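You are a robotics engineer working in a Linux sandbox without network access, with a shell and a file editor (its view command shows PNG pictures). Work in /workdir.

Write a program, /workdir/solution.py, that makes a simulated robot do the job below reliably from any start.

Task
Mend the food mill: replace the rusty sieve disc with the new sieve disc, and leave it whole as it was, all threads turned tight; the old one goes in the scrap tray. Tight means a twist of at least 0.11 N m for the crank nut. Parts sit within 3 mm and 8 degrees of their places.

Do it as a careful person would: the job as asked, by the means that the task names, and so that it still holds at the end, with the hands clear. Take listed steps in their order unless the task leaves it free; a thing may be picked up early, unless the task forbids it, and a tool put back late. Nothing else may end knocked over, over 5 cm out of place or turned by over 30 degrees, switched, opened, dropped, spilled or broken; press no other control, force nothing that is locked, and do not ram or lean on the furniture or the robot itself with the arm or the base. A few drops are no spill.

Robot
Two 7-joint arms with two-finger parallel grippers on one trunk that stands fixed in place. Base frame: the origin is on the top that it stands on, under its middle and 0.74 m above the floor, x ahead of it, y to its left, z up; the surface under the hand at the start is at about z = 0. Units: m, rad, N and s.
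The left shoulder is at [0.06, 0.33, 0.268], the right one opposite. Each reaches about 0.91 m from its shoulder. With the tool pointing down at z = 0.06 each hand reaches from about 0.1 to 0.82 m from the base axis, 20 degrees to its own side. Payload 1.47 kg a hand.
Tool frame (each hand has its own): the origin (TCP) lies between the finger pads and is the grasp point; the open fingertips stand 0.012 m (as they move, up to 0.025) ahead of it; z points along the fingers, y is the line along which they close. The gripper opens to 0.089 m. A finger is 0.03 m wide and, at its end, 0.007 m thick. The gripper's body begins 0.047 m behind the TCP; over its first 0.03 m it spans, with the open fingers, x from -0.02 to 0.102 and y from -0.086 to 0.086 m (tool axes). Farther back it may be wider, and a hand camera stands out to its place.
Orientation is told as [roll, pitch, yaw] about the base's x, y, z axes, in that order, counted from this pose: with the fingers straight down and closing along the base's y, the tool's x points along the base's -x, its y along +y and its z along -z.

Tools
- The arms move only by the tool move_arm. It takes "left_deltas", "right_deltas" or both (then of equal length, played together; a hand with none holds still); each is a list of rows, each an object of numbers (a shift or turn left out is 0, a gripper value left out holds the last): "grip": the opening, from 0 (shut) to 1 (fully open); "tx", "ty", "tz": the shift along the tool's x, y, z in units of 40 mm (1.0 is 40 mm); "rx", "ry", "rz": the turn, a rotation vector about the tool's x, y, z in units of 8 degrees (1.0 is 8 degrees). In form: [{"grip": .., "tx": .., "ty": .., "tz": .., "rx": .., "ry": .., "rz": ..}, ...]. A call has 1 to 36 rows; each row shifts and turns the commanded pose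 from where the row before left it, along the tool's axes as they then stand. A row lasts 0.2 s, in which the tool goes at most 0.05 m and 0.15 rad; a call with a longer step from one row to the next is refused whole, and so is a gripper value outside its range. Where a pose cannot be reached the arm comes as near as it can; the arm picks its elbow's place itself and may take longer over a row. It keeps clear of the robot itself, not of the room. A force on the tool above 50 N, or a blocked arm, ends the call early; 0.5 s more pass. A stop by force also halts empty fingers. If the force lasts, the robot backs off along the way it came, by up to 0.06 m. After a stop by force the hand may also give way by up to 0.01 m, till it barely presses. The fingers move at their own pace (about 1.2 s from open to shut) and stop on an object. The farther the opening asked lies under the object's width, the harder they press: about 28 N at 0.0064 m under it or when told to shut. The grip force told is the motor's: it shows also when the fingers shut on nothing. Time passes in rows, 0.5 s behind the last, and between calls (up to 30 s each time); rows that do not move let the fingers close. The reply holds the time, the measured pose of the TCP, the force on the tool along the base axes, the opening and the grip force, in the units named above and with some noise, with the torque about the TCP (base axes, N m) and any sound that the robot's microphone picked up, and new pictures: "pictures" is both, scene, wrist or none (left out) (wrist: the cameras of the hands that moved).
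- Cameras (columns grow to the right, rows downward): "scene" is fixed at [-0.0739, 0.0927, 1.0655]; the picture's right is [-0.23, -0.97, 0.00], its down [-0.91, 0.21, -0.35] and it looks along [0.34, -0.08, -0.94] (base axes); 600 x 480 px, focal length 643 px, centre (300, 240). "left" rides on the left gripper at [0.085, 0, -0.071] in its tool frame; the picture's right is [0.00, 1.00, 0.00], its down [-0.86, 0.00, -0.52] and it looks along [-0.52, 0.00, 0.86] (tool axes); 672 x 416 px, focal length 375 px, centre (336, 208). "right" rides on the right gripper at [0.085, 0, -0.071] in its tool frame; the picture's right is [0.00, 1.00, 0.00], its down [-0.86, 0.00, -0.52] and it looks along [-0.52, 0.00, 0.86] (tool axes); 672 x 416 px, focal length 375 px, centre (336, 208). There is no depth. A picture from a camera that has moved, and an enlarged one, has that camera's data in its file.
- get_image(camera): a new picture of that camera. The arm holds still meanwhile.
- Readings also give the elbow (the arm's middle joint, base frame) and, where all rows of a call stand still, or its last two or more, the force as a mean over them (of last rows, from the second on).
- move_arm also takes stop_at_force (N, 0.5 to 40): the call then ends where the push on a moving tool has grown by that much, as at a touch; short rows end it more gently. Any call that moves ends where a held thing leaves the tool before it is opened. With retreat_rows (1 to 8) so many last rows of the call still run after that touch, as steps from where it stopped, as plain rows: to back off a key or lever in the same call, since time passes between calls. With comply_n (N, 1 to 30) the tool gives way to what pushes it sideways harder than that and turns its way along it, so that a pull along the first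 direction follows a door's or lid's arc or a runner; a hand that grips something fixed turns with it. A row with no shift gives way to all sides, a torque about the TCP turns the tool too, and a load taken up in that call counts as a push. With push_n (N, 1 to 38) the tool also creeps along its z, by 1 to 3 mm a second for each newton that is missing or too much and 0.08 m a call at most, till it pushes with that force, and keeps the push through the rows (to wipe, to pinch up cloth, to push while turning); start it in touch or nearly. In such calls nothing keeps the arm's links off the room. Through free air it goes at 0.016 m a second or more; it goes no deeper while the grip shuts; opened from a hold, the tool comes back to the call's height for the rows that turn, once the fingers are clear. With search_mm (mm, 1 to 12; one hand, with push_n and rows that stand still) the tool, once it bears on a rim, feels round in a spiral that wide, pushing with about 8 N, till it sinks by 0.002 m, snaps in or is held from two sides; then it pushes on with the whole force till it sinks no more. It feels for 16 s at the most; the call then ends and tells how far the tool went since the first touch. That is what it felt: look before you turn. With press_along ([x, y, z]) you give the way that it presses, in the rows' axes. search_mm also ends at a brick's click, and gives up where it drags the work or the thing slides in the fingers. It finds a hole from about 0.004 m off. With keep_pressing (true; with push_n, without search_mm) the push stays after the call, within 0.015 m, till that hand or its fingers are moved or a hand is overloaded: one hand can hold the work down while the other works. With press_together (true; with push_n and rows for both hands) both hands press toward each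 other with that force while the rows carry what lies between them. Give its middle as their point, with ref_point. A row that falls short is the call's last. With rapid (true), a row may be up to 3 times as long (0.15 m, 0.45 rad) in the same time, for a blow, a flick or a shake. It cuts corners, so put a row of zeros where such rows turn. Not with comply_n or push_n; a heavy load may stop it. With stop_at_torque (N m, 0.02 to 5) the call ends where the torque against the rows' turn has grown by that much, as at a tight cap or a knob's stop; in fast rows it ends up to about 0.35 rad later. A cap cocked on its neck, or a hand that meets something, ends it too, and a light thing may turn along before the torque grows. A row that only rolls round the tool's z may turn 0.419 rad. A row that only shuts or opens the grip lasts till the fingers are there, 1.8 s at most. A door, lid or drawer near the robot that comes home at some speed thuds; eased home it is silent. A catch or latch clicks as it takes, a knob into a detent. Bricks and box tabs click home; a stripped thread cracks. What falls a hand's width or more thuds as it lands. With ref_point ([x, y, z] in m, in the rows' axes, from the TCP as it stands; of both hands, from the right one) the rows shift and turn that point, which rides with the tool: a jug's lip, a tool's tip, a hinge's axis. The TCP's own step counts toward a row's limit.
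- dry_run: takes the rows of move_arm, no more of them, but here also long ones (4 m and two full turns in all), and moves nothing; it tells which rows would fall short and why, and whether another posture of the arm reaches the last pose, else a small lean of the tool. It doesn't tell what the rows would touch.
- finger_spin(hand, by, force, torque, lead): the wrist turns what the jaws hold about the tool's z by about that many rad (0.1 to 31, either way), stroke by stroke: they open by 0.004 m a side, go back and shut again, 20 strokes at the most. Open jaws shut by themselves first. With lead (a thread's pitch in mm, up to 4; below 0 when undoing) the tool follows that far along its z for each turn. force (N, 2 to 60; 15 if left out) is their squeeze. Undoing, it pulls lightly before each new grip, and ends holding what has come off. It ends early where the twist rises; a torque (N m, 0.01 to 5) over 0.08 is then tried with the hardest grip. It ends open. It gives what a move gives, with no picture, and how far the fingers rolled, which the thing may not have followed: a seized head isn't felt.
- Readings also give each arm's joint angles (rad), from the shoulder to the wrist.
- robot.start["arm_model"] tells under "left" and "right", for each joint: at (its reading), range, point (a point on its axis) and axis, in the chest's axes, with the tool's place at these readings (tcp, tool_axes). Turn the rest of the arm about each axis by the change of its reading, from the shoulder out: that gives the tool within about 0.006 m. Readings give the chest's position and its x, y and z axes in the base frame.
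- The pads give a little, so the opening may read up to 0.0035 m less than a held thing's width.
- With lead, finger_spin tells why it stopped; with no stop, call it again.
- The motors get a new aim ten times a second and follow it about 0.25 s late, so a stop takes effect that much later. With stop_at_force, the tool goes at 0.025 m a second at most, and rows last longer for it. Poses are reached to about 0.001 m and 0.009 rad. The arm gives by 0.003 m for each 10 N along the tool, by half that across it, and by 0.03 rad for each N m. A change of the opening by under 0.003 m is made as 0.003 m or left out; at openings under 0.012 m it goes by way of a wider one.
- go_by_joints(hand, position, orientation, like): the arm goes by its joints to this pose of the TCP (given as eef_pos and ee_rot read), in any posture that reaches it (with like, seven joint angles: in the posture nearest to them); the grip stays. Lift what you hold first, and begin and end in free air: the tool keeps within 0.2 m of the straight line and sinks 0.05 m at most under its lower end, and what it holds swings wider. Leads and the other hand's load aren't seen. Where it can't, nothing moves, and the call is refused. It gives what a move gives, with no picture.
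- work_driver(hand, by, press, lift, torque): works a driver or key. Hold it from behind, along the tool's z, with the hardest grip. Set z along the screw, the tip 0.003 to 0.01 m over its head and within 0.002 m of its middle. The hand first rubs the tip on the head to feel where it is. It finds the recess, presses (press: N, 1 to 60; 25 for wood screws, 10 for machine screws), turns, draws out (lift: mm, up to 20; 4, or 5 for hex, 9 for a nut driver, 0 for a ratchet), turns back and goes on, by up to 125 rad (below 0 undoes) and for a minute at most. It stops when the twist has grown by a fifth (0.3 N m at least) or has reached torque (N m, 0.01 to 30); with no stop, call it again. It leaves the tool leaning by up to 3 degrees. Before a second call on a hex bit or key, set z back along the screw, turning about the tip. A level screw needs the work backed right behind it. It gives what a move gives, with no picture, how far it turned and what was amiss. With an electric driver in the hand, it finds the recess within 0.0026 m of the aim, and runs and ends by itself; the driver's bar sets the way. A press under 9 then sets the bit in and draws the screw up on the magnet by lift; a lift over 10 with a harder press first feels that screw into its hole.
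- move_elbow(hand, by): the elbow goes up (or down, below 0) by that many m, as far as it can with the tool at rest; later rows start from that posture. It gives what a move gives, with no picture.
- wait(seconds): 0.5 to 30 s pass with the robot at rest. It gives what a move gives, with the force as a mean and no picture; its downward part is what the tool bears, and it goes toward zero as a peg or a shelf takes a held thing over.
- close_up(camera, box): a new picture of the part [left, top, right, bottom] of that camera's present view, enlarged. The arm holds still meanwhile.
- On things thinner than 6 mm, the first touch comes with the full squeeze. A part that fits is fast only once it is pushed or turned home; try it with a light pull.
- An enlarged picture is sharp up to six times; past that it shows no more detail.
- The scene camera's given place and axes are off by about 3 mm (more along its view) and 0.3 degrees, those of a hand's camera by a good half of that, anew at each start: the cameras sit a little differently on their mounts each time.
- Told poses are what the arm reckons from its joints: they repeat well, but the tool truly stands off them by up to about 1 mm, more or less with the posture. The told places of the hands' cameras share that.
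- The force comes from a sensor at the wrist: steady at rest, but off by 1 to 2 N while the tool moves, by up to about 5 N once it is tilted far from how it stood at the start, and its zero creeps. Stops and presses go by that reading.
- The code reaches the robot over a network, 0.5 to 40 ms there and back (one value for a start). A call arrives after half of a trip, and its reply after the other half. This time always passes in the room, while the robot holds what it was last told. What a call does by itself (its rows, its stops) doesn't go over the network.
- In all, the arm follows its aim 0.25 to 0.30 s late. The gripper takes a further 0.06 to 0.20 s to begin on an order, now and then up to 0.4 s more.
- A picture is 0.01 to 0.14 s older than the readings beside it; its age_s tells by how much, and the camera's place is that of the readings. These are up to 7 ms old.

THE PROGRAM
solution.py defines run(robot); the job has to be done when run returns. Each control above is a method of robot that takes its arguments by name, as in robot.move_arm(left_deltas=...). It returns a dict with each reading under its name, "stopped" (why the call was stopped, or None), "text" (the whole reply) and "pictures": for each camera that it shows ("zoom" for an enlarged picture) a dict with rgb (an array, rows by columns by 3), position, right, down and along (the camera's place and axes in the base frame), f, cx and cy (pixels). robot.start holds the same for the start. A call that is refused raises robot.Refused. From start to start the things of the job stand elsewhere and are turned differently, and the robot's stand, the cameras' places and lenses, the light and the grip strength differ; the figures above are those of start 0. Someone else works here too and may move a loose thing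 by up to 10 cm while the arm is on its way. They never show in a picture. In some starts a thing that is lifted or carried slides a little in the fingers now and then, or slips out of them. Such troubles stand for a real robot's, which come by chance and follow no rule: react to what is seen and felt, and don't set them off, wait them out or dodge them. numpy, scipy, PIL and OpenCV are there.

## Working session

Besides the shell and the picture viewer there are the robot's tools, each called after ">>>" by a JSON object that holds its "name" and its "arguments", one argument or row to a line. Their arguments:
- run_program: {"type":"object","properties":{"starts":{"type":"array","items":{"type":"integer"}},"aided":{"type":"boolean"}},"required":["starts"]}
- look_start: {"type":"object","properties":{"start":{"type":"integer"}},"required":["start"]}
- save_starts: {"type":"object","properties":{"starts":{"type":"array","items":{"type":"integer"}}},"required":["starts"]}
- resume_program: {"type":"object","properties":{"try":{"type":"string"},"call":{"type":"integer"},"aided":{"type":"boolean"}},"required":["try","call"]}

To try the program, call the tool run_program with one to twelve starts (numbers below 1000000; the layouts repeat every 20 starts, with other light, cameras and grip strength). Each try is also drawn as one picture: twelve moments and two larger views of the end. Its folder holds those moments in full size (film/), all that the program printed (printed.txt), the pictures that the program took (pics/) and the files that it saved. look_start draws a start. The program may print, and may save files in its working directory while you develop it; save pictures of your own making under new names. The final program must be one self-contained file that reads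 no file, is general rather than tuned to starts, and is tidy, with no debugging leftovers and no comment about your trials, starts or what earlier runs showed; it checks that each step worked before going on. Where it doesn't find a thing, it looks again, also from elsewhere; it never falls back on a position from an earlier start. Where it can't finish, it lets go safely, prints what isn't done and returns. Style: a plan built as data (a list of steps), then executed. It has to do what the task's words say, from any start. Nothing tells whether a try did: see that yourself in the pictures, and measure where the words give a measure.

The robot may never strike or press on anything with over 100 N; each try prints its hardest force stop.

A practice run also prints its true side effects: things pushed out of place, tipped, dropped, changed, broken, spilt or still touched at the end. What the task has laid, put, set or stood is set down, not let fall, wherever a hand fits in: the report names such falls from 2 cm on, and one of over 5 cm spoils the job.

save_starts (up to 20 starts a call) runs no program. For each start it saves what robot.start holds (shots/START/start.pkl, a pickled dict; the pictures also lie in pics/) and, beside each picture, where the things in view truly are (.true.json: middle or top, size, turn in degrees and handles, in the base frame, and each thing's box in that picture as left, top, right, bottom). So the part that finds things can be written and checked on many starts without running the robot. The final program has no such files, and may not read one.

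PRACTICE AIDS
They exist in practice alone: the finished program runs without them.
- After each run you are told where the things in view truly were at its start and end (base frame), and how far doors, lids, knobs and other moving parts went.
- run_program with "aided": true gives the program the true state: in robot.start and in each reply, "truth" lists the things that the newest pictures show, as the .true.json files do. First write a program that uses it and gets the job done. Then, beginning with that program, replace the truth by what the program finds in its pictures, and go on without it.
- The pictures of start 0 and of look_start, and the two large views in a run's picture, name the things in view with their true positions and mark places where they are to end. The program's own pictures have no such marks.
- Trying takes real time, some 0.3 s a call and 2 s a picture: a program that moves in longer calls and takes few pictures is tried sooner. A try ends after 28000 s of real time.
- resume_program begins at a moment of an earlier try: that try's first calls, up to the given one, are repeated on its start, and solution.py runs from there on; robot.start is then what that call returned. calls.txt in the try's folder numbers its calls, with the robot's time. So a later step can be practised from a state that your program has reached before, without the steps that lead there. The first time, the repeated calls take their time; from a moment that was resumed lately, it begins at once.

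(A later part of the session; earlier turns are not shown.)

```bash
cd /workdir; cat src/a_head.py src/b_shape.py src/c_things.py src/d_view.py
```

```text
"""Mends the food mill: takes it apart, swaps the sieve disc and builds it up again.

Everything is found in the pictures of the hand cameras, by fitting edge models of the things.
Units are m, rad, N and s; places are in the robot's base frame. A hand's frame has its origin
at the TCP and the base's axes when the fingers point down: z runs from the fingers to the wrist,
y is the line along which they close, and the camera stands out towards -x.
"""
import copy
from contextlib import suppress
from dataclasses import dataclass, field, replace
from functools import cache, cached_property
from itertools import chain

import cv2
import numpy as np
from scipy.spatial import ConvexHull
from scipy.spatial.transform import Rotation

UP = np.array([0.0, 0.0, 1.0])


class Trouble(Exception):
    """Something did not go as planned; the step may be tried again."""


# ---------------------------------------------------------------- geometry

def wrap(angle, period=2 * np.pi):
    return (angle + period / 2) % period - period / 2


def heading(angle):
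    return np.array([np.cos(angle), np.sin(angle), 0.0])


def turned(vector):
    return Rotation.from_rotvec(vector).as_matrix()


def at_height(point, z):
    return np.array([point[0], point[1], z])


def apart(a, b):
    """Distance of two places as seen from above."""
    return float(np.hypot(a[0] - b[0], a[1] - b[1]))


def ring(radius, z, count, x=0.0):
    angles = (np.arange(count) + 0.5) * 2 * np.pi / count
    return np.c_[x + radius * np.cos(angles), radius * np.sin(angles), np.full(count, z)]


def lattice(low, high, step):
    """Points that fill a box, at most step apart."""
    axes = [np.linspace(a, b, int(np.ceil(abs(b - a) / step)) + 1) for a, b in zip(low, high)]
    return np.stack(np.meshgrid(*axes), -1).reshape(-1, 3)


def spread_out(points, count):
    """The indices of so many of the points, each as far as can be from those before it."""
    chosen, gaps = [], np.full(len(points), np.inf)
    for _ in range(count):
        chosen.append(gaps.argmax())
        gaps = np.minimum(gaps, np.linalg.norm(points - points[chosen[-1]], axis=1))
    return chosen


@dataclass
class Pose:
    p: np.ndarray = field(default_factory=lambda: np.zeros(3))
    R: np.ndarray = field(default_factory=lambda: np.eye(3))

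    @staticmethod
    def at(point, yaw=0.0, pitch=0.0):
        return Pose(np.array(point, float), turned(yaw * UP) @ turned([0, pitch, 0]))

    def __matmul__(self, other):
        return Pose(self.p + self.R @ other.p, self.R @ other.R)

    def inverse(self):
        return Pose(-self.R.T @ self.p, self.R.T)

    def apply(self, points):
        return np.asarray(points) @ self.R.T + self.p

    def raised(self, by):
        return Pose(self.p + by * UP, self.R)

    def backed(self, by):
        """Shifted along its own z."""
        return Pose(self.p + by * self.R[:, 2], self.R)

    def nudged(self, step, pivot):
        """Shifted by step[:3] and turned by step[3:] (outer axes) about a point of its own."""
        R = turned(step[3:]) @ self.R
        return Pose(self.apply(pivot) + step[:3] - R @ pivot, R)

    def angle_to(self, other):
        return float(np.arccos(np.clip((np.trace(self.R.T @ other.R) - 1) / 2, -1, 1)))

    @property
    def yaw(self):
        return float(np.arctan2(self.R[1, 0] - self.R[0, 1], self.R[0, 0] + self.R[1, 1]))

    @property
    def lean(self):
        """The turn that is left without the yaw, as a rotation vector."""
        return Rotation.from_matrix(turned(-self.yaw * UP) @ self.R).as_rotvec()

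    @property
    def tilt(self):
        return float(np.arccos(np.clip(self.R[2, 2], -1, 1)))


# ---------------------------------------------------------------- shapes

class Shape:
    """The edges of a thing, in its own frame, and the solids that may hide edges."""

    def __init__(self, middle=(0, 0, 0)):
        self.middle = np.array(middle, float)
        self.points, self.tangents = np.zeros((0, 3)), np.zeros((0, 3))
        self.tubes, self.solids = [], []

    @cached_property
    def underside(self):
        """The further edges that show from below."""
        return Shape()

    def edge(self, points, tangents):
        self.points = np.vstack([self.points, points])
        self.tangents = np.vstack([self.tangents, tangents])

    def circle(self, radius, z, count, x=0.0):
        self.edge(ring(radius, z, count, x), np.cross(UP, ring(1.0, 0.0, count)))

    def line(self, a, b, count):
        a, b = np.array(a, float), np.array(b, float)
        self.edge(a + np.linspace(0.12, 0.88, count)[:, None] * (b - a),
                  np.tile((b - a) / np.linalg.norm(b - a), (count, 1)))

    def square(self, half, z, count):
        corners = ring(half * np.sqrt(2), z, 4)
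        for k in range(4):
            self.line(corners[k - 1], corners[k], count)

    def tube(self, radius, a, b, count):
        """A round rod from a to b, of which the outline is seen."""
        self.tubes.append((radius, np.array(a, float), np.array(b, float), count))

    def cylinder(self, radius, z0, z1, x=0.0):
        self.solids.append(lambda p: (np.hypot(p[..., 0] - x, p[..., 1]) < radius) & (p[..., 2] > z0) & (p[..., 2] < z1))

    def box(self, low, high, frame=Pose()):
        def inside(p):
            p = frame.inverse().apply(p)
            return np.all((p > low) & (p < high), axis=-1)
        self.solids.append(inside)

    def outline(self, pose, eye):
        """Edge points and their tangents in the thing's own frame, as seen from eye."""
        eye = pose.inverse().apply(eye)
        sides = [self, self.underside] if eye[2] < 0 else [self]
        points, tangents = [side.points for side in sides], [side.tangents for side in sides]
        for radius, a, b, count in self.tubes:
            axis = (b - a) / np.linalg.norm(b - a)
            out = (eye - a) - axis * ((eye - a) @ axis)
            distance = np.linalg.norm(out)
            if distance < 2 * radius:
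                continue
            out, c = out / distance, radius / distance
            for side in (-1, 1):
                offset = radius * (c * out + side * np.sqrt(1 - c * c) * np.cross(axis, out))
                points.append(a + offset + np.linspace(0.08, 0.92, count)[:, None] * (b - a))
                tangents.append(np.tile(axis, (count, 1)))
        return np.vstack(points), np.vstack(tangents)

    def hides(self, pose, points, eye):
        """Which of the points this thing, standing at pose, hides from the eye."""
        back = pose.inverse()
        points, eye = back.apply(points), back.apply(eye)
        rays = eye - points
        rays /= np.linalg.norm(rays, axis=1, keepdims=True)
        steps = np.r_[np.arange(0.0012, 0.02, 0.0008), np.arange(0.02, 0.17, 0.0025)]
        probes = points[:, None] + steps[None, :, None] * rays[:, None]
        hidden = np.zeros(len(points), bool)
        for inside in self.solids:
            hidden |= inside(probes).any(axis=1)
        return hidden

    @cached_property
    def filling(self):
        """Points inside the thing, 3 mm apart and in no order."""
        edges = np.vstack([self.points, self.underside.points])
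        grid = lattice(edges.min(axis=0) - 0.003, edges.max(axis=0) + 0.003, 0.0015)
        grid = grid[np.any([inside(grid) for inside in self.solids], axis=0)]
        return np.random.default_rng(0).permutation(grid[np.unique(np.floor(grid / 0.003), axis=0, return_index=True)[1]])

    @cached_property
    def cloud(self):
        return np.vstack([self.points, self.underside.points, self.filling])

    @cached_property
    def aspects(self):
        """Directions all round, each with 48 of the edge points (from the middle) and tangents that show from there."""
        heights, angles = np.linspace(-0.995, 0.995, 160), 2.4 * np.arange(160)
        directions = np.c_[np.sqrt(1 - heights ** 2)[:, None] * np.c_[np.cos(angles), np.sin(angles)], heights]
        edges = []
        for eye in self.middle + 0.3 * directions:
            points, tangents = self.outline(Pose(), eye)
            shown = np.flatnonzero(~self.hides(Pose(), points, eye))
            shown = shown[spread_out(np.cross(points[shown], (eye - self.middle)), 48)]
            edges.append(np.vstack([points[shown] - self.middle, tangents[shown]]))
        return directions.astype(np.float32), np.array(edges, np.float32)


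# ---------------------------------------------------------------- the things of the job
# Each has its origin on its axis, level with its underside. The mill's handle points along its -x.

RIM_Z, RIM_RADIUS, POST_TOP, PITCH = 0.0922, 0.0919, 0.119, 0.00125
MILL_FEET = [0.099 * heading(angle) + 0.008 * UP for angle in np.radians([90, 210, 330])]
HANDLE_BOX = (-0.207, -0.012, 0.07), (-0.095, 0.012, 0.093)
TRAY_FLOOR = 0.004
ROBOT_FEET = [(0.06, 0.33), (0.06, -0.33), (0.0, 0.0)]
PADS = np.array([0, 0, -0.019])     # where the pads meet a part, in the hand's frame


def wall_radius(z):
    return np.interp(z, (0.032, RIM_Z), (0.061, 0.0877))


def in_bowl(points, margin):
    """Which of the points, counted from the foot of the mill's axis, lie in or over its bowl."""
    return (points[..., 2] > 0.03) & (np.hypot(points[..., 0], points[..., 1]) < wall_radius(points[..., 2]) + margin)


def rim_shape():
    shape = Shape((0, 0, RIM_Z))
    shape.solids.append(lambda p: (np.abs(np.hypot(p[..., 0], p[..., 1]) - wall_radius(p[..., 2]) - 0.002) < 0.002)
                        & (np.abs(p[..., 2] - 0.06) < 0.031))
    shape.circle(RIM_RADIUS, RIM_Z, 110)
    shape.circle(0.0867, RIM_Z, 110)
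    shape.cylinder(0.004, 0.03, POST_TOP)
    return shape


def handle_shape():
    shape = Shape((0, 0, RIM_Z))
    shape.tube(0.011, (-0.115, 0, 0.0815), (-0.198, 0, 0.0815), 16)
    for y in (-0.01, 0.01):
        shape.line((-0.093, y, 0.0833), (-0.111, y, 0.0833), 4)
    return shape


def mill_cloud():
    """Points all over the empty mill."""
    bowl = [ring(radius, np.interp(radius, (0.061, 0.0877), (0.032, RIM_Z)), 300) for radius in np.arange(0.054, 0.092, 0.0015)]
    feet = [foot + lattice((-0.008, -0.008, 0), (0.008, 0.008, 0), 0.002) for foot in MILL_FEET]
    legs = [np.linspace(foot, at_height(0.65 * foot, 0.04), 20) + offset for foot in MILL_FEET for offset in ring(0.002, 0.0, 6)]
    bar = lattice((-0.054, -0.006, 0.032), (0.054, 0.006, 0.032), 0.002)
    post = lattice((-0.005, -0.005, 0.032), (0.005, 0.005, POST_TOP), 0.002)
    return np.vstack([*bowl, *feet, *legs, bar, post, lattice(*HANDLE_BOX, 0.003)])


def tray_shape():
    shape = Shape((0, 0, 0.02))
    shape.square(0.0798, 0.02, 24)
    shape.square(0.0772, 0.02, 16)
    shape.underside.square(0.0798, 0.0, 4)
    shape.box((-0.078, -0.078, 0.0), (0.078, 0.078, TRAY_FLOOR))
    return shape


def disc_shape():
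    shape = Shape((0, 0, 0.008))
    shape.circle(0.059, 0.0034, 90)
    shape.circle(0.0109, 0.0036, 16)
    shape.circle(0.0109, 0.02, 24)
    shape.circle(0.0044, 0.02, 12)
    shape.tube(0.0109, (0, 0, 0.0036), (0, 0, 0.02), 4)
    shape.underside.circle(0.059, 0.0, 90)
    shape.underside.circle(0.0045, 0.0, 12)
    shape.cylinder(0.0585, 0.0003, 0.0031)
    shape.cylinder(0.0106, 0.0003, 0.0197)
    return shape


def paddle_shape():
    shape = Shape((0, 0, 0.03))
    shape.circle(0.015, 0.0171, 20)
    shape.circle(0.015, 0.0256, 30)
    shape.tube(0.015, (0, 0, 0.0171), (0, 0, 0.0256), 3)
    shape.tube(0.01095, (0, 0, 0.0256), (0, 0, 0.0577), 10)
    shape.circle(0.01095, 0.0577, 24)
    shape.square(0.0073, 0.0577, 5)
    shape.square(0.0073, 0.0681, 9)
    shape.circle(0.00443, 0.0681, 12)
    for corner in ring(0.0073 * np.sqrt(2), 0.0577, 4):
        shape.line(corner, at_height(corner, 0.0681), 3)
    shape.cylinder(0.0146, 0.0171, 0.0253)
    shape.cylinder(0.0106, 0.025, 0.0574)
    shape.box((-0.007, -0.007, 0.057), (0.007, 0.007, 0.0678))
    for k in range(3):
        blade = Pose.at((0, 0, 0.0128), k * 2 * np.pi / 3) @ Pose(R=turned([0.748, 0, 0]))
        corners = blade.apply([(0.0143, -0.0074, 0), (0.0513, -0.0175, 0), (0.0513, 0.0159, 0), (0.0143, 0.0153, 0)])
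        for a, b, count in zip(corners, corners[1:], (12, 9, 12)):
            shape.line(a, b, count)
        shape.box((0.0143, -0.007, -0.0006), (0.05, 0.014, 0.0006), blade)
    return shape


def crank_shape():
    shape = Shape((0.03, 0, 0.01))
    shape.circle(0.0163, 0.0014, 30)
    shape.circle(0.0164, 0.014, 44)
    shape.tube(0.0164, (0, 0, 0.0014), (0, 0, 0.014), 4)
    shape.square(0.008, 0.014, 8)
    shape.underside.square(0.008, 0.0, 8)
    for y in (-0.008, 0.008):
        shape.line((0.012, y, 0.004), (0.068, y, 0.004), 14)
        shape.underside.line((0.012, y, 0.0), (0.073, y, 0.0), 14)
    shape.underside.line((0.0735, -0.008, 0.0), (0.0735, 0.008, 0.0), 5)
    shape.tube(0.0128, (0.066, 0, 0.02), (0.066, 0, 0.03), 4)
    shape.circle(0.0114, 0.0327, 14, x=0.066)
    shape.cylinder(0.0159, 0.0017, 0.0137)
    shape.cylinder(0.0118, 0.016, 0.0305, x=0.066)
    shape.cylinder(0.0065, 0.0003, 0.017, x=0.066)
    shape.box((0, -0.0077, 0.0003), (0.073, 0.0077, 0.0037))
    return shape


def nut_shape():
    shape = Shape((0, 0, 0.0085))
    shape.circle(0.0143, 0.017, 40)
    shape.circle(0.0143, 0.0036, 24)
    shape.circle(0.0043, 0.016, 10)
    shape.circle(0.0053, 0.017, 10)
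    shape.tube(0.0146, (0, 0, 0.0036), (0, 0, 0.017), 5)
    shape.circle(0.012, 0.0, 24)
    shape.tube(0.012, (0, 0, 0.0), (0, 0, 0.0036), 2)
    shape.underside.circle(0.0043, 0.0, 12)
    shape.cylinder(0.0135, 0.004, 0.0157)
    shape.cylinder(0.0115, 0.0004, 0.004)
    return shape


@dataclass
class Hold:
    """A way to hold a part."""
    pose: Pose              # the part's, in the hand's frame
    width: float            # between the fingers
    cost: float
    spread: float = 0.018   # how much wider they are opened

    @property
    def opening(self):
        return self.width + self.spread


def grips_round(centre, width, count=42):
    """Grips, as (centre, line of closing, width), from all sides across an upright cylinder."""
    return [(np.array(centre), heading(angle), width) for angle in np.linspace(0.5 * np.pi, 2.5 * np.pi, count, endpoint=False)]


def grips_on_faces(centres, width):
    return [(np.array(centre), side * UP, width) for centre in centres for side in (-1, 1)]


def holds_by(grips, swings, shifts, cost=0.0):
    """The holds that come of swinging a part about the line of closing and shifting it between the pads."""
    holds, easiest_up = [], turned([0, -0.28, 0]) @ UP      # the hand can lean farther with its camera upward
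    for centre, closing, width in grips:
        back = heading(0) if closing[2] else UP
        for swing in swings:
            R = turned([0, swing, 0]) @ np.array([np.cross(closing, back), closing, back])
            beyond_righting = max(0.0, np.arccos(np.clip(R[:, 2] @ easiest_up, -1, 1)) - 0.8)
            holds += [Hold(Pose(PADS + shift - R @ centre, R), width,
                           cost + 0.5 * Pose(R=R).tilt + 1.5 * beyond_righting + 15 * np.linalg.norm(shift)) for shift in shifts]
< truncated lines 380-406 >
...))
        shifts = [np.array([x, 0, z]) for x in (0, -0.008, 0.008) + (-0.013, 0.013) * (self.radius < 0.02) for z in (0, -0.003, 0.006)]
        return holds_by(self.grips[::2] if len(self.grips) > 2 else self.grips, swings, shifts) + holds_by(self.other_grips, swings, shifts, 0.3)

    def is_held_true(self, pose):
        """Whether it can be fitted with this pose in the hand's frame."""
        return pose.tilt < 0.3 and bool(np.all(np.abs(pose.apply(self.grips[0][0]) - PADS) < (0.012, 0.004, 0.012)))


RIM, HANDLE, MILL_CLOUD = rim_shape(), handle_shape(), mill_cloud()
TRAY = Thing('scrap tray', tray_shape(), 0.11, 0.65, 'yellow', tray_shape().points[::2] * [0.99, 0.99, 1], 0.5, np.pi / 2)
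OLD_DISC, NEW_DISC = (Thing(name, disc_shape(), 0.06, 0.9, colour, ring(0.045, 0.0035, 40), least, 0.0,
                            grips_round((0, 0, 0.013), 0.0215), grips_on_faces(ring(0.048, 0.0018, 24), 0.003),
                            seat_z=0.032, least_fallen=least - 0.06)
                      for name, colour, least in (('rusty sieve disc', 'rust', 0.38), ('new sieve disc', 'grey', 0.5)))
PADDLE = Thing('paddle', paddle_shape(), 0.055, 0.25, 'any', ring(0.006, 0.068, 8), 0.42, 2 * np.pi,
               grips_round((0, 0, 0.045), 0.0218), seat_z=0.036, entry_z=POST_TOP - 0.018)
CRANK = Thing('crank', crank_shape(), 0.05, 0.25, 'red', ring(0.005, 0.03, 8, x=0.066), 0.52, 2 * np.pi,
              grips_round((0, 0, 0.009), 0.0329, 2),
              grips_round((0, 0, 0.009), 0.0329, 18) + grips_round((0.066, 0, 0.025), 0.0252, 18)
              + grips_round((0.035, 0, 0.002), 0.016, 2) + grips_on_faces([(0, 0, 0.007)], 0.014) + grips_on_faces([(0.035, 0, 0.002)], 0.004),
              seat_z=0.094, entry_z=0.104, play=0.0006)
NUT = Thing('crank nut', nut_shape(), 0.017, 0.8, 'black', ring(0.01, 0.017, 12), 0.4, 0.0,
            grips_round((0, 0, 0.0085), 0.0287), grips_on_faces([(0, 0, 0.0085)], 0.017), seat_z=0.1087, least_fallen=0.14)
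STACK = (NEW_DISC, PADDLE, CRANK, NUT)


# ---------------------------------------------------------------- pictures

COLOURS = {     # by the tint: the logarithms of red over green, of blue over green, and of green over the table's
    'any': lambda r, b, g: np.isfinite(g),
    'red': lambda r, b, g: r > 0.5,
    'yellow': lambda r, b, g: (b < -0.4) & (r < 0.4),
    'rust': lambda r, b, g: (r > 0.12) & (r - b > 0.3),
    'grey': lambda r, b, g: (np.abs(r) < 0.2) & (r - b < 0.3),
    'black': lambda r, b, g: (np.abs(r) < 0.22) & (g < 0),
}
DOUBT_WEIGHT, PAINT = 0.6, 4.7


def finger_reach(opening):
    """How far the fingertips stand ahead of the TCP."""
    return float(np.interp(opening, [0, 0.02, 0.033, 0.05, 0.07, 0.089], [0.0246, 0.0256, 0.025, 0.0231, 0.019, 0.0126]))


def finger_boxes(opening):
    """Boxes, by two corners in the hand's frame, that enclose the fingers."""
    tip, inner = -finger_reach(opening) - 0.0015, opening / 2 - 0.0005
    boxes = [(0.0165, 0.0095, 0.0, 0.022), (0.0175, 0.016, 0.02, 0.045), (0.0185, 0.033, 0.04, 0.058), (0.0185, 0.06, 0.056, 0.075)]
    return [((-half, side * inner, tip + z0), (half, side * (inner + thick), tip + z1)) for side in (1, -1) for half, thick, z0, z1 in boxes]


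def sample(image, x, y, nearest=False):
    """The image's values at these columns and rows; zero outside."""
    count, width = x.size, 1024
    maps = np.full((2, count // width + 1, width), -9, np.float32)
    maps.reshape(2, -1)[:, :count] = np.clip(x, -9, 9000).ravel(), np.clip(y, -9, 9000).ravel()
    values = cv2.remap(image, maps[0], maps[1], cv2.INTER_NEAREST if nearest else cv2.INTER_LINEAR)
    return values.reshape((-1,) + image.shape[2:])[:count].reshape(x.shape + image.shape[2:])


class View:
    """A picture with its camera. mount is the camera's true place in the frame of its told one."""

    def __init__(self, picture, hand_pose, opening, mount, palette=None):
        rgb = np.asarray(picture['rgb'], np.float32)
        axes = np.array([picture['right'], picture['down'], picture['along']], float).T
        self.told = Pose(np.array(picture['position'], float), Rotation.from_matrix(axes).as_matrix())
        self.camera, self.hand_pose = self.told @ mount, hand_pose
        self.f, self.centre = picture['f'], np.array([picture['cx'], picture['cy']]) - 0.5
        self.tone = cv2.GaussianBlur(np.log(rgb + 25), (0, 0), 0.8)
        red, green, blue = cv2.split(np.log(cv2.GaussianBlur(rgb, (0, 0), 1.2) + 10))
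        self.tint = np.dstack([red - green, blue - green, green])
        self.free = np.ones(rgb.shape[:2], np.uint8)
        for box in finger_boxes(opening):
            self.blank(hand_pose, box)
        self.free[:3] = self.free[-3:] = self.free[:, :3] = self.free[:, -3:] = 0
        grey, table = self.palette = palette or self.own_palette()
        self.table = np.linalg.norm(self.tint[..., :2] - table[:2], axis=-1) < 0.45 * np.linalg.norm(table[:2] - grey)
        self.tint -= np.r_[grey, table[2]].astype(np.float32)
        self._fields = {}

    def blank(self, frame, box):
        corners = self.project(frame.apply(lattice(*box, 1.0)))
        cv2.fillConvexPoly(self.free, cv2.convexHull(corners.astype(np.int32)), 0)

    def in_hand_frame(self):
        view = copy.copy(self)
        view.camera = self.hand_pose.inverse() @ self.camera
        return view

    def kept_to(self, ground, mill):
        """The view without the mill's handle and without all that is not on this ground: the floor, and tall things."""
        rows, columns = np.indices(self.free.shape)
        rays = np.dstack([columns - self.centre[0], rows - self.centre[1], np.full(rows.shape, self.f)]) @ self.camera.R.T
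        view = copy.copy(self)
        view.free, view._fields = self.free * ground(self.camera.p + rays * self.camera.p[2] / np.maximum(-rays[..., 2:], 1.0)), {}
        view.blank(mill, HANDLE_BOX)
        return view

    def silhouetting(self, part):
        """The view with all that is unlike the part painted over."""
        view = copy.copy(self)
        view.tone = self.tone + self.doubt(part)[..., None] * (PAINT - self.tone)
        view._fields = {(part, 0.0): self.doubt(part)}
        return view

    def without(self, others):
        """The view without the edges that the other (shape, pose) account for."""
        view, field = copy.copy(self), self.edge_field().copy()
        for shape, pose in others:
            points, tangents = self.edges(shape, pose, others)
            for a, b in zip(*(self.project(pose.apply(points + way * tangents)).round().astype(int) for way in (-0.003, 0.003))):
                cv2.line(field, a.tolist(), b.tolist(), (0, 0), 4)
        view._fields = {0.0: field}
        return view

    def project(self, points):
        local = self.camera.inverse().apply(points)
        return self.centre + self.f * local[..., :2] / np.maximum(local[..., 2:], 0.005)

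    def pixel_size(self, point):
        return float(np.linalg.norm(point - self.camera.p)) / self.f

    def at(self, image, points):
        pixels = self.project(points)
        return sample(image, pixels[..., 0], pixels[..., 1], nearest=True)

    def sees(self, points):
        return self.at(self.free, points) > 0

    def own_palette(self):
        """The tint of the fingers, which are grey, and the commonest other one: from high above the table, the table's."""
        grey = np.median(self.tint[cv2.erode(1 - self.free, np.ones((25, 25), np.uint8)) > 0][:, :2], axis=0)
        tints = self.tint[self.free > 0][::7]
        tints = tints[np.linalg.norm(tints[:, :2] - grey, axis=1) > 0.18]
        if len(tints) < 500:
            raise Trouble('the table is not in view')
        counts, r, b = np.histogram2d(*tints.T[:2], bins=24, range=[(-1.2, 1.2)] * 2)
        i, j = np.unravel_index(counts.argmax(), counts.shape)
        return grey, np.median(tints[np.linalg.norm(tints[:, :2] - (r[i] + 0.05, b[j] + 0.05), axis=1) < 0.15], axis=0)

    def shows_table(self, points):
        return self.at(self.free * self.table, points) > 0

    def open_to(self, points, others):
        """Which of the points are in view and not hidden by one of the other (shape, pose)."""
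        keep = self.sees(points)
        for shape, pose in others:
            if keep.any():
                keep[keep] = ~shape.hides(pose, points[keep], self.camera.p)
        return keep

    def shows(self, colour, points, others=()):
        """Of the points that can be seen, the share that has this colour."""
        if not COLOURS[colour](*self.at(self.tint, points).T).any():
            return 0.0
        tints = self.at(self.tint, points[self.open_to(points, others)])
        return float(COLOURS[colour](*tints.T).sum() / max(len(tints), 4))

    def edge_field(self, blur=0.0):
        """Per pixel, the edge's direction as a doubled angle, with a length of 0 to 1 for its clearness."""
        if blur not in self._fields:
            if blur:
                self._fields[blur] = cv2.GaussianBlur(self.edge_field(), (0, 0), blur) * float(np.hypot(1, blur / 1.5))
            else:
                gx, gy = (cv2.Sobel(self.tone, cv2.CV_32F, *order) / 8 for order in ((1, 0), (0, 1)))
                xx, yy, xy = (gx * gx).sum(2), (gy * gy).sum(2), (gx * gy).sum(2)
                weight = self.free / (xx + yy + 0.06 ** 2)
                self._fields[blur] = np.dstack([(xx - yy) * weight, 2 * xy * weight]).astype(np.float32)
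        return self._fields[blur]

    def doubt(self, part, blur=0.0):
        """Per pixel, from 0 to 1: how unlike this part it looks."""
        if (part, blur) not in self._fields:
            r, b, g = cv2.split(self.tint)
            if blur:
                doubt = cv2.GaussianBlur(self.doubt(part), (0, 0), blur)
            elif part.colour == 'black':
                doubt = np.clip(np.interp(r - b, (-0.2, -0.1, 0.04, 0.1), (1, 0, 0, 1)) + np.interp(g, (-0.3, 0.0), (0, 1)), 0, 1)
            else:
                doubt = self.table | COLOURS['yellow'](r, b, g) & (g > 0.2)
            self._fields[part, blur] = (doubt * self.free).astype(np.float32)
        return self._fields[part, blur]

    def normals(self, points, tangents):
        pixels = self.project(points)
        along = self.project(points + 1e-4 * tangents) - pixels
        along /= np.linalg.norm(along, axis=-1, keepdims=True) + 1e-9
        return pixels, np.stack([-along[..., 1], along[..., 0]], -1)

    def edges(self, shape, pose, others=(), in_view=True):
        """The shape's edge points and tangents (own frame) that neither it nor the other (shape, pose) hide."""
        points, tangents = shape.outline(pose, self.camera.p)
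        keep = self.sees(pose.apply(points)) if in_view else np.ones(len(points), bool)
        for other, where in [(shape, pose), *others]:
            keep[keep] = ~other.hides(where, pose.apply(points[keep]), self.camera.p)
        return points[keep], tangents[keep]

    def agreement(self, points, tangents, shifts=np.zeros((1, 3)), blur=0.0):
        """For each shift, the sum of how well the picture's edges lie along the given ones (up to 1 each)."""
        _, n = self.normals(points, tangents)
        doubled = np.c_[n[:, 0] ** 2 - n[:, 1] ** 2, 2 * n[:, 0] * n[:, 1]].astype(np.float32).ravel()
        local = self.camera.inverse().apply(points).astype(np.float32)
        shifts = (shifts @ self.camera.R).astype(np.float32)
        sums = []
        for chunk in np.array_split(shifts, len(shifts) // 2000 + 1):
            x, y, z = (local[None, :, k] + chunk[:, None, k] for k in range(3))
            scale = np.float32(self.f) / np.maximum(z, np.float32(0.005))
            found = sample(self.edge_field(blur), x * scale + float(self.centre[0]), y * scale + float(self.centre[1]))
            sums.append(found.reshape(len(chunk), -1) @ doubled)
        return np.concatenate(sums)

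    def likelihoods(self, part, middles, turns, blur):
        """For many poses at once, given by the part's middle and a rotation matrix each: mean agreement less mean doubt."""
        def pixels(x, y):
            return float(self.f) * x + float(self.centre[0]), float(self.f) * y + float(self.centre[1])

        (directions, edges), inner = part.shape.aspects, (part.shape.filling[:20] - part.shape.middle).astype(np.float32)
        middles, turns = self.camera.inverse().apply(middles).astype(np.float32), (self.camera.R.T @ turns).astype(np.float32)
        means = []
        for chunk in np.array_split(np.arange(len(middles)), len(middles) // 2000 + 1):
            aspect = (-np.einsum('ni,nij->nj', middles[chunk], turns[chunk]) @ directions.T).argmax(axis=1)
            points, tangents = np.split(turns[chunk] @ edges[aspect].transpose(0, 2, 1), 2, axis=2)
            points += middles[chunk, :, None]
            x, y = (points[:, k] / np.maximum(points[:, 2], np.float32(0.005)) for k in (0, 1))
            dx, dy = tangents[:, 0] - x * tangents[:, 2], tangents[:, 1] - y * tangents[:, 2]
            found = sample(self.edge_field(blur), *pixels(x, y))
            agreement = (found[..., 0] * (dy * dy - dx * dx) - found[..., 1] * 2 * dx * dy) / (dx * dx + dy * dy + 1e-6)
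            points = turns[chunk] @ inner.T + middles[chunk, :, None]
            doubt = sample(self.doubt(part, blur), *pixels(*(points[:, k] / np.maximum(points[:, 2], np.float32(0.005)) for k in (0, 1))))
            means.append(agreement.mean(axis=1) - DOUBT_WEIGHT * doubt.mean(axis=1))
        return np.concatenate(means)

    def pull(self, points, tangents, reach):
        """Where the picture's edges within reach (pixels) pull these points to: targets, normals, weights."""
        pixels, normals = self.normals(points, tangents)
        offsets = np.arange(-round(2 * reach) - 2, round(2 * reach) + 3) / 2
        across = pixels[:, None] + offsets[None, :, None] * normals[:, None]
        side = np.c_[normals[:, 1], -normals[:, 0]][:, None]
        profile = sum(sample(self.tone, *np.moveaxis(across + k * side, -1, 0)) for k in (-2, -1, 0, 1, 2)) / 5
        slope = np.linalg.norm(profile[:, 2:] - profile[:, :-2], axis=2)
        before, middle, after = slope[:, :-2], slope[:, 1:-1], slope[:, 2:]
        merit = np.sqrt(middle) * ((middle >= before) & (middle > after)) * np.exp(-(offsets[2:-2] / reach) ** 2)
        best = np.arange(len(pixels)), merit.argmax(axis=1)
        bend = np.minimum((before - 2 * middle + after)[best], -1e-6)
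        offset = offsets[2:-2][best[1]] + np.clip(0.5 * (before - after)[best] / bend, -0.5, 0.5) / 2
        clearness = (merit[best] > 0) * middle[best] ** 2 / (middle[best] ** 2 + 0.05 ** 2)
        return pixels + offset[:, None] * normals, normals, np.sqrt(clearness / (1 + (2 * offset / reach) ** 2)) / 2

    def misfit(self, points, pull):
        targets, normals, weights = pull
        return ((self.project(points) - targets) * normals).sum(1) * weights
```

```bash
cd /workdir; sed -n 158,196p src/c_things.py; cat src/e_find.py
```

```text
        for swing in swings:
            R = turned([0, swing, 0]) @ np.array([np.cross(closing, back), closing, back])
            beyond_righting = max(0.0, np.arccos(np.clip(R[:, 2] @ easiest_up, -1, 1)) - 0.8)
            holds += [Hold(Pose(PADS + shift - R @ centre, R), width,
                           cost + 0.5 * Pose(R=R).tilt + 1.5 * beyond_righting + 15 * np.linalg.norm(shift)) for shift in shifts]
    return holds


@dataclass(eq=False)
class Thing:
    name: str
    shape: Shape
    radius: float           # round the shape's middle
    fill: float             # the share of that circle that it covers
    colour: str
    patch: np.ndarray       # points on it that have that colour
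    least: float            # the quality from which on a fit counts
    period: float = 0.0     # the turn after which it looks the same; 0 if it is round
    grips: list = ()        # those that it is fitted with
    other_grips: list = ()
    seat_z: float = 0.0     # its underside's height in the mill
    entry_z: float = POST_TOP   # that height where it begins to slide on
    play: float = 0.0012    # how far it may be off there
    least_fallen: float = 0.28  # like least, for the evidence of how it has fallen

    @cached_property
    def true_holds(self):
        return holds_by(self.grips, (0, -0.17, 0.17), [np.zeros(3)])

    @cached_property
    def all_holds(self):
        swings = np.radians(np.arange(0, 360, 12))
        shifts = [np.array([x, 0, z]) for x in (0, -0.008, 0.008) + (-0.013, 0.013) * (self.radius < 0.02) for z in (0, -0.003, 0.006)]
        return holds_by(self.grips[::2] if len(self.grips) > 2 else self.grips, swings, shifts) + holds_by(self.other_grips, swings, shifts, 0.3)

    def is_held_true(self, pose):
        """Whether it can be fitted with this pose in the hand's frame."""
        return pose.tilt < 0.3 and bool(np.all(np.abs(pose.apply(self.grips[0][0]) - PADS) < (0.012, 0.004, 0.012)))

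# ---------------------------------------------------------------- fitting shapes to pictures

FLAT = np.array([0.005, 0.005, 0, 0, 0, 0.1])       # slack of x, y, z and the turns for a thing that stands


def quality(views, shape, pose, others=()):
    """How well the pictures show the shape's edges, from 0 to 1; a shape that is mostly out of view counts less."""
    total, count = 0.0, 0
    for view in views:
        points, tangents = view.edges(shape, pose, others)
        total += view.agreement(pose.apply(points), tangents @ pose.R.T)[0]
        count += len(points)
    return float(total / max(count, 0.2 * len(shape.points), 16))


def search(views, shape, guesses, span, others=()):
    """Slides each guessed pose over a grid (span: half its sides); gives the best place of each, best first."""
    span = np.array(span, float)
    pixel = min(view.pixel_size(guesses[0].apply(shape.middle)) for view in views)
    places = 40000 / len(guesses) if span.max() > 0.05 else 600
    step = max(1.6 * pixel, 2 * (np.prod(span[span > 0]) / places) ** (1 / np.count_nonzero(span)))
    shifts = np.stack(np.meshgrid(*[np.arange(-round(s / step), round(s / step) + 1) * step for s in span]), -1).reshape(-1, 3)
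    found = []
    for pose in guesses:
        scores, count = 0.0, 1
        for view in views:
            points, tangents = view.edges(shape, pose, others, in_view=False)
            blur = round(step / view.pixel_size(pose.apply(shape.middle))) / 2
            scores = scores + view.agreement(pose.apply(points), tangents @ pose.R.T, shifts, blur)
            count += len(points)
        found.append((scores.max() / count, Pose(pose.p + shifts[scores.argmax()], pose.R)))
    return [pose for _, pose in sorted(found, key=lambda item: -item[0])]


def gauss_newton(misfit, state, slack):
    """One step for the state, whose parts may stray from zero by about slack (0: fixed)."""
    free = np.flatnonzero(slack)
    base = misfit(state)
    columns = np.array([(misfit(state + 1e-5 * np.eye(len(state))[k]) - base) / 1e-5 for k in free]).T
    prior = 1 / np.asarray(slack, float)[free] ** 2
    state = state.copy()
    state[free] -= np.linalg.solve(columns.T @ columns + np.diag(prior), columns.T @ base + prior * state[free])
    return state


def refine(views, shape, guess, slack, others=()):
    """The pose near guess that lays the shape's edges on those of the views."""
    state = np.zeros(6)
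    for turn, reach in enumerate((4, 3, 2, 2, 1.5, 1.5)):
        pose = guess.nudged(state, shape.middle)
        if turn % 3 == 0:
            edges = [(view, *view.edges(shape, pose, others)) for view in views]
        pulls = [(view, points, view.pull(pose.apply(points), tangents @ pose.R.T, reach))
                 for view, points, tangents in edges if len(points) >= 10]
        if not pulls:
            break
        state = gauss_newton(lambda trial: np.concatenate([view.misfit(guess.nudged(trial, shape.middle).apply(points), pull)
                                                           for view, points, pull in pulls]), state, slack)
    return guess.nudged(state, shape.middle)


def locate(views, shape, guesses, span, slack, others=()):
    """Searches round the guesses and refines the best few; gives the best quality with its pose."""
    chosen = []
    for pose in search(views, shape, guesses, span, others):
        if len(chosen) < 4 or len(chosen) < 6 and all(pose.angle_to(other) > 0.3 for other in chosen):
            chosen.append(pose)
    fits = [refine(views, shape, pose, slack, others) for pose in chosen]
    return max(((quality(views, shape, pose, others), pose) for pose in fits), key=lambda item: item[0])


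def calibrate(views, centre):
    """From views of the rim with the hand turned different ways: the camera's mount and the rim's centre."""
    def rim_for(state):
        for view in views:
            view.camera = view.told @ Pose(state[:3], turned(state[3:6]))
        return Pose(centre + np.r_[state[6:], 0])

    def misfit(state):
        rim = rim_for(state)
        return np.concatenate([view.misfit(rim.apply(points), pull) for view, points, pull in pulls])

    rims = [locate([view], RIM, [Pose(centre)], (0.008, 0.008, 0.006), (0.005, 0.005, 0.005, 0.01, 0.01, 0))[1] for view in views]
    state = np.zeros(8)
    for reach in (2, 3, 3, 2, 2, 1.5, 1.5):
        pulls = []
        for view, rim in zip(views, rims):
            points, tangents = view.edges(RIM, rim)
            pulls.append((view, points, view.pull(rim.apply(points), tangents @ rim.R.T, reach)))
        state = gauss_newton(misfit, state, [0.003] * 3 + [0.004] * 3 + [0.01] * 2)
        rims = [rim_for(state)] * len(views)
    return Pose(state[:3], turned(state[3:6])), rims[0].p


# ---------------------------------------------------------------- finding the things

def find_rim(views, near, span, others=(), depth=0.0):
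    """The foot of the mill's axis, within span of near; depth is the doubt about the camera's height."""
    score, pose = locate(views, RIM, [Pose(near)], (span, span, depth), (0.01, 0.01, depth, 0, 0, 0), others)
    note('rim', score, pose.p)  #D
    return at_height(pose.p, 0.0) if score > 0.5 else None


def find_handle(views, centre, others=()):
    """The yaw of the mill that stands at centre, from its red handle."""
    spine = np.linspace((-0.12, 0, 0.09), (-0.195, 0, 0.09), 16)
    guesses = [Pose.at(centre, yaw) for yaw in np.radians(np.arange(0, 360, 0.75))]
    guesses = [pose for pose in guesses if any(view.shows('red', pose.apply(spine), others) > 0.8 for view in views)]
    if not guesses:
        return None
    pose = refine(views, HANDLE, max(guesses, key=lambda guess: quality(views, HANDLE, guess, others)), (0, 0, 0, 0, 0, 0.1), others)
    note('handle', quality(views, HANDLE, pose, others), np.degrees(pose.yaw))  #D
    return pose.yaw if quality(views, HANDLE, pose, others) > 0.5 else None


def blots(view, thing, near, span):
    """Places round near where something of about the thing's size lies on the bare table, likeliest first."""
    cell = 0.004
    steps = np.arange(-span - thing.radius - 0.03, span + thing.radius + 0.03, cell)
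    grid = np.stack(np.meshgrid(near[0] + steps, near[1] + steps, [thing.shape.middle[2]]), -1)[:, :, 0]
    table = view.shows_table(grid).astype(np.float32)
    cover = view.sees(grid) - table
    reach = int((thing.radius + 0.022) / cell)
    radii = cell * np.hypot(*np.mgrid[-reach:reach + 1, -reach:reach + 1])
    inner, outer = radii < thing.radius, (radii > thing.radius + 0.006) & (radii < thing.radius + 0.022)
    fill, spill, bare = (cv2.filter2D(image, -1, kernel / kernel.sum(), borderType=cv2.BORDER_CONSTANT)
                         for image, kernel in ((cover, inner), (cover, outer), (table, outer)))
    score = cv2.GaussianBlur((fill - spill) / thing.fill, (0, 0), max(1.0, 0.2 * thing.radius / cell))
    peaks = (score >= cv2.dilate(score, np.ones((9, 9)))) & (score > 0.25) & (bare > 0.25)
    peaks &= np.linalg.norm(grid[..., :2] - near[:2], axis=-1) < span
    for foot in ROBOT_FEET:
        peaks &= np.linalg.norm(grid[..., :2] - foot, axis=-1) > 0.09
    return grid[peaks][np.argsort(-score[peaks])][:5]


def yaws_of(thing, step=0.2):
    return np.linspace(0, thing.period, max(1, int(thing.period / step)), endpoint=False)


def about_middle(thing, middle, R):
    return Pose(middle - R @ thing.shape.middle, R)


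def find_standing(view, thing, near, span, others=(), expected=None):
    """The quality and the pose of a thing that stands where it is expected, or on the table within span of near."""
    slack = FLAT * [1, 1, 1, 1, 1, thing.period > 0]
    fits = []
    if expected is not None:
        guesses = [expected.nudged(np.r_[np.zeros(5), yaw], thing.shape.middle) for yaw in ((-0.2, 0, 0.2) if thing.period else (0,))]
        fits.append(locate([view], thing.shape, guesses, (0.012, 0.012, 0), slack, others))
    if not fits or fits[0][0] < thing.least + 0.15:
        reach = max(0.012, 0.4 * thing.radius)
        for middle in blots(view, thing, near, span):
            guesses = [about_middle(thing, middle, turned(yaw * UP)) for yaw in yaws_of(thing)]
            fits.append(locate([view], thing.shape, guesses, (reach, reach, 0), slack, others))
    note('standing', thing.name, [(round(s, 2), p.p.round(3), view.shows(thing.colour, p.apply(thing.patch), others)) for s, p in fits])  #D
    fits = [(score, pose) for score, pose in fits if score > thing.least and view.shows(thing.colour, pose.apply(thing.patch), others) > 0.45]
    return max(fits, key=lambda item: item[0], default=(0, None))


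def find_near(views, part, expected, others=(), loose=False):
    """The part's pose at about the expected place, or None. A loose part may also be higher, lower or tipped."""
    slack = FLAT * [1, 1, 1, 1, 1, part.period > 0] + np.array([0, 0, 0.003, 0.03, 0.1, 0]) * loose
    pitches = (0, 0.12, 0.24, 0.36) if loose and part is CRANK else (expected.lean[1],)
    fits = []
    for turns in (np.arange(-2, 3) * 0.06, yaws_of(part, 0.1)) if part.period else ([0.0],):
        if not fits or fits[0][0] < part.least + 0.1:
            guesses = [Pose.at(expected.p, expected.yaw + turn, pitch) for pitch in pitches for turn in turns]
            fits.append(locate(views, part.shape, guesses, (0.006, 0.006, 0.004 * loose), slack, others))
    score, pose = max(fits, key=lambda fit: fit[0])
    note('near', part.name, score, pose.p * 1e3, np.degrees(pose.yaw), np.degrees(pose.lean), len(fits))  #D
    return pose if score > part.least else None


def find_held(view, part, hold):
    """The part's pose in the hand's frame: as it last was, rolled between the pads, or slid; None if it is not seen."""
    views, twist = [view.in_hand_frame()], 0.04 if part.period else 0
    pivot = hold.inverse().apply(PADS)

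    def guesses(start, axis, step, count):
        return [start.nudged(np.r_[0, 0, 0, k * step * axis], pivot) for k in range(-count, count + 1)]

    rolls = guesses(hold, hold.R[:, 2], 0.05, 7 if part.period else 0)
    best = locate(views, part.shape, rolls, (0.004, 0, 0), (0.003, 0.0005, 0.0005, 0.01, 0.04, twist))
    for count in (5, 18):
        if count == 5 or best[0] < part.least + 0.1:
            swings = [pose for roll in rolls[1::2] or rolls for pose in guesses(roll, np.array([0, 1, 0]), 0.09, count)]
            slid = locate(views, part.shape, swings, (0.012, 0, 0.014), (0.003, 0.0005, 0.003, 0.01, 0.06, twist))
            note('held', part.name, best[0], best[1].p * 1e3, np.degrees(best[1].lean), np.degrees(best[1].yaw - hold.yaw), '|', slid[0], slid[1].p * 1e3, np.degrees(slid[1].lean), np.degrees(slid[1].yaw - hold.yaw))  #D
            best = slid if slid[0] > best[0] + 0.04 + 0.1 * min(0.6, slid[1].angle_to(best[1])) else best
    return best[1] if best[0] > part.least else None


def coloured(views, part, points, mill, may_hide):
    """Those of the points at which the views show the part's colour, if the mill's bowl does not hide them."""
    def through_bowl(eye):
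        crossings = [points + np.clip((z - points[:, 2:]) / (eye[2] - points[:, 2:]), 0, 1) * (eye - points) for z in (0.035, 0.06, RIM_Z)]
        inside = np.array([in_bowl(crossing - mill.p, 0.004) for crossing in crossings])
        return inside.any(axis=0) & ~(inside.all(axis=0) & in_bowl(points - mill.p, 0.004))

    hidden = np.array([through_bowl(view.camera.p) for view in views])
    seen = np.array([view.sees(points) for view in views]) & ~hidden
    shown = seen & [COLOURS[part.colour](*view.at(view.tint, points).T) & (view.at(view.doubt(part), points) < 0.6) for view in views]
    return points[shown.sum(axis=0) >= np.maximum(2 - hidden.any(axis=0), seen.sum(axis=0) - may_hide)]


def unsteadiness(height):
    """How much it tells against a pose on the table that the part's middle is so high."""
    return 5 * np.maximum(0.0, height - 0.016)


def breed(views, part, anchors, on_table):
    """Tries the part in random attitudes with its colour at the anchors, and climbs from the best to a few good poses."""
    random, shape, count = np.random.default_rng(len(anchors)), part.shape, min(200000, 2000 * len(anchors))
    turns = Rotation.random(count, random_state=random).as_matrix()
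    middles = random.choice(anchors, count) + random.uniform(-0.002, 0.002, (count, 3))
    middles += np.einsum('nij,nj->ni', turns, shape.middle - random.choice(part.patch, count))
    outermost = shape.cloud[ConvexHull(shape.cloud).vertices] - shape.middle
    outermost = outermost[spread_out(outermost, 64)].astype(np.float32)

    def scores(middles, turns, spread):
        if on_table:
            middles[:, 2] = -(turns[:, 2].astype(np.float32) @ outermost.T).min(axis=1)
        found = [np.maximum(-0.1, view.likelihoods(part, middles, turns, round(spread / view.pixel_size(anchors[0])) / 2)) for view in views]
        return np.mean(found, axis=0) - on_table * 0.5 * unsteadiness(middles[:, 2])

    order = np.argsort(-scores(middles, turns, min(0.008, 0.25 * part.radius)))
    middles, turns = middles[order], turns[order]
    for spread, count in ((0.005, 3000), (0.004, 1500), (0.003, 800), (0.002, 400), (0.0015, 250), (0.001, 150), (0.001, 100)):
        steps = random.normal(0, 0.6 * spread, (count, 24, 6)) * (np.arange(24) > 0)[:, None]
        middles = (middles[:count, None] + steps[:len(middles), :, :3]).reshape(-1, 3)
        turns = turned(steps[:len(turns), :, 3:].reshape(-1, 3) / (0.7 * part.radius)) @ np.repeat(turns[:count], 24, axis=0)
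        found = scores(middles, turns, spread).reshape(-1, 24)
        order = (24 * np.arange(len(found)) + found.argmax(axis=1))[np.argsort(-found.max(axis=1))]
        middles, turns = middles[order], turns[order]
    poses = []
    for middle, R in zip(middles, turns):
        pose = about_middle(part, middle, R)
        if len(poses) < 8 and all(np.linalg.norm(pose.p - other.p) + 0.02 * np.linalg.norm((R - other.R)[:, 2 * (not part.period):]) > 0.006 for other in poses):
            poses.append(pose)
    return poses


def evidence(views, part, pose, others):
    """Like quality, but the part has to be well in view and what it covers has to look like it; also the count of edges."""
    inner, sums = pose.apply(part.shape.filling[:120]), np.zeros(5)
    for view in views:
        points, tangents = view.edges(part.shape, pose, in_view=False)
        points, tangents = pose.apply(points), tangents @ pose.R.T
        single = np.unique(view.project(points) // (0.003 / view.pixel_size(pose.p)), axis=0, return_index=True)[1]
        shown = single[view.open_to(points[single], others)]
        doubts = view.at(view.doubt(part), inner[view.open_to(inner, others)])
        sums += view.agreement(points[shown], tangents[shown])[0], len(shown), len(single), doubts.sum(), len(doubts)
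    agreement, shown, whole, doubt, covered = sums
    return agreement / max(shown, 0.45 * whole, 16) - DOUBT_WEIGHT * doubt / max(covered, 1), shown


def places_to_lie(part, near, span, mill):
    """Points that a fallen part may cover: those in the mill, and those on the table within span of near."""
    inside = lattice((-0.11, -0.11, 0.035), (0.11, 0.11, 0.14), 0.004)
    outside = at_height(near, 0.0) + lattice((-span, -span, 0.005), (span, span, min(0.06, 2 * part.radius)), 0.005)
    return mill.p + inside[in_bowl(inside, 0.015)], outside[~in_bowl(outside - mill.p, 0.005)]


def find_fallen(views, part, near, span, mill, others, room, guesses):
    """The evidence to spare and the part's pose, however it lies in the mill or on the table within span of near.

    room gives the distance to the table's edge, along which dark gaps look much like parts.
    """
    guesses = list(guesses)
    cleared = [view.without(others) for view in views + [view.silhouetting(part) for view in views if part is NUT]]
    for points, on_table in zip(places_to_lie(part, near, span, mill), (False, True)):
        anchors = coloured(views, part, points, mill, may_hide=not on_table)
        note('anchors', len(anchors))  #D
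        guesses += breed(cleared[-len(views):], part, anchors, on_table) if len(anchors) else []

    def fit(guess):
        pose = refine(views, part.shape, guess, (0.003, 0.003, 0.002, 0.1, 0.1, 0.1), others)
        cloud = pose.apply(part.shape.cloud)
        score, count = evidence(cleared, part, pose, others)
        if not in_bowl(cloud - mill.p, -0.004).any():
            middle = pose.apply(part.shape.middle)
            score -= unsteadiness(middle[2]) + 10 * max(0.0, cloud[:, 2].min() - 0.006) + 12 * max(0.0, 0.03 - room(middle))
        score -= 50 * max(0.0, -0.004 - cloud[:, 2].min()) + 0.06 * (pose.tilt > 2 and part is not NUT)
        note_fit(score, count, pose)  #D
        return (score - part.least_fallen) * count, score - part.least_fallen, pose

    fits = sorted(map(fit, guesses), key=lambda fit: -fit[0])
    if not part.period:     # its two faces look much alike
        fits += [fit(pose.nudged(np.r_[0, 0, 0, turn], part.shape.middle * (part is NUT))) for *_, pose in fits[:3] for turn in (np.zeros(3), np.pi * pose.R[:, 0])]
    _, spare, pose = max(fits, key=lambda fit: fit[0])
    note('fallen', part.name, note_fit(part.least_fallen))  #D
    return (spare, pose) if spare > 0 else (0, None)
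```

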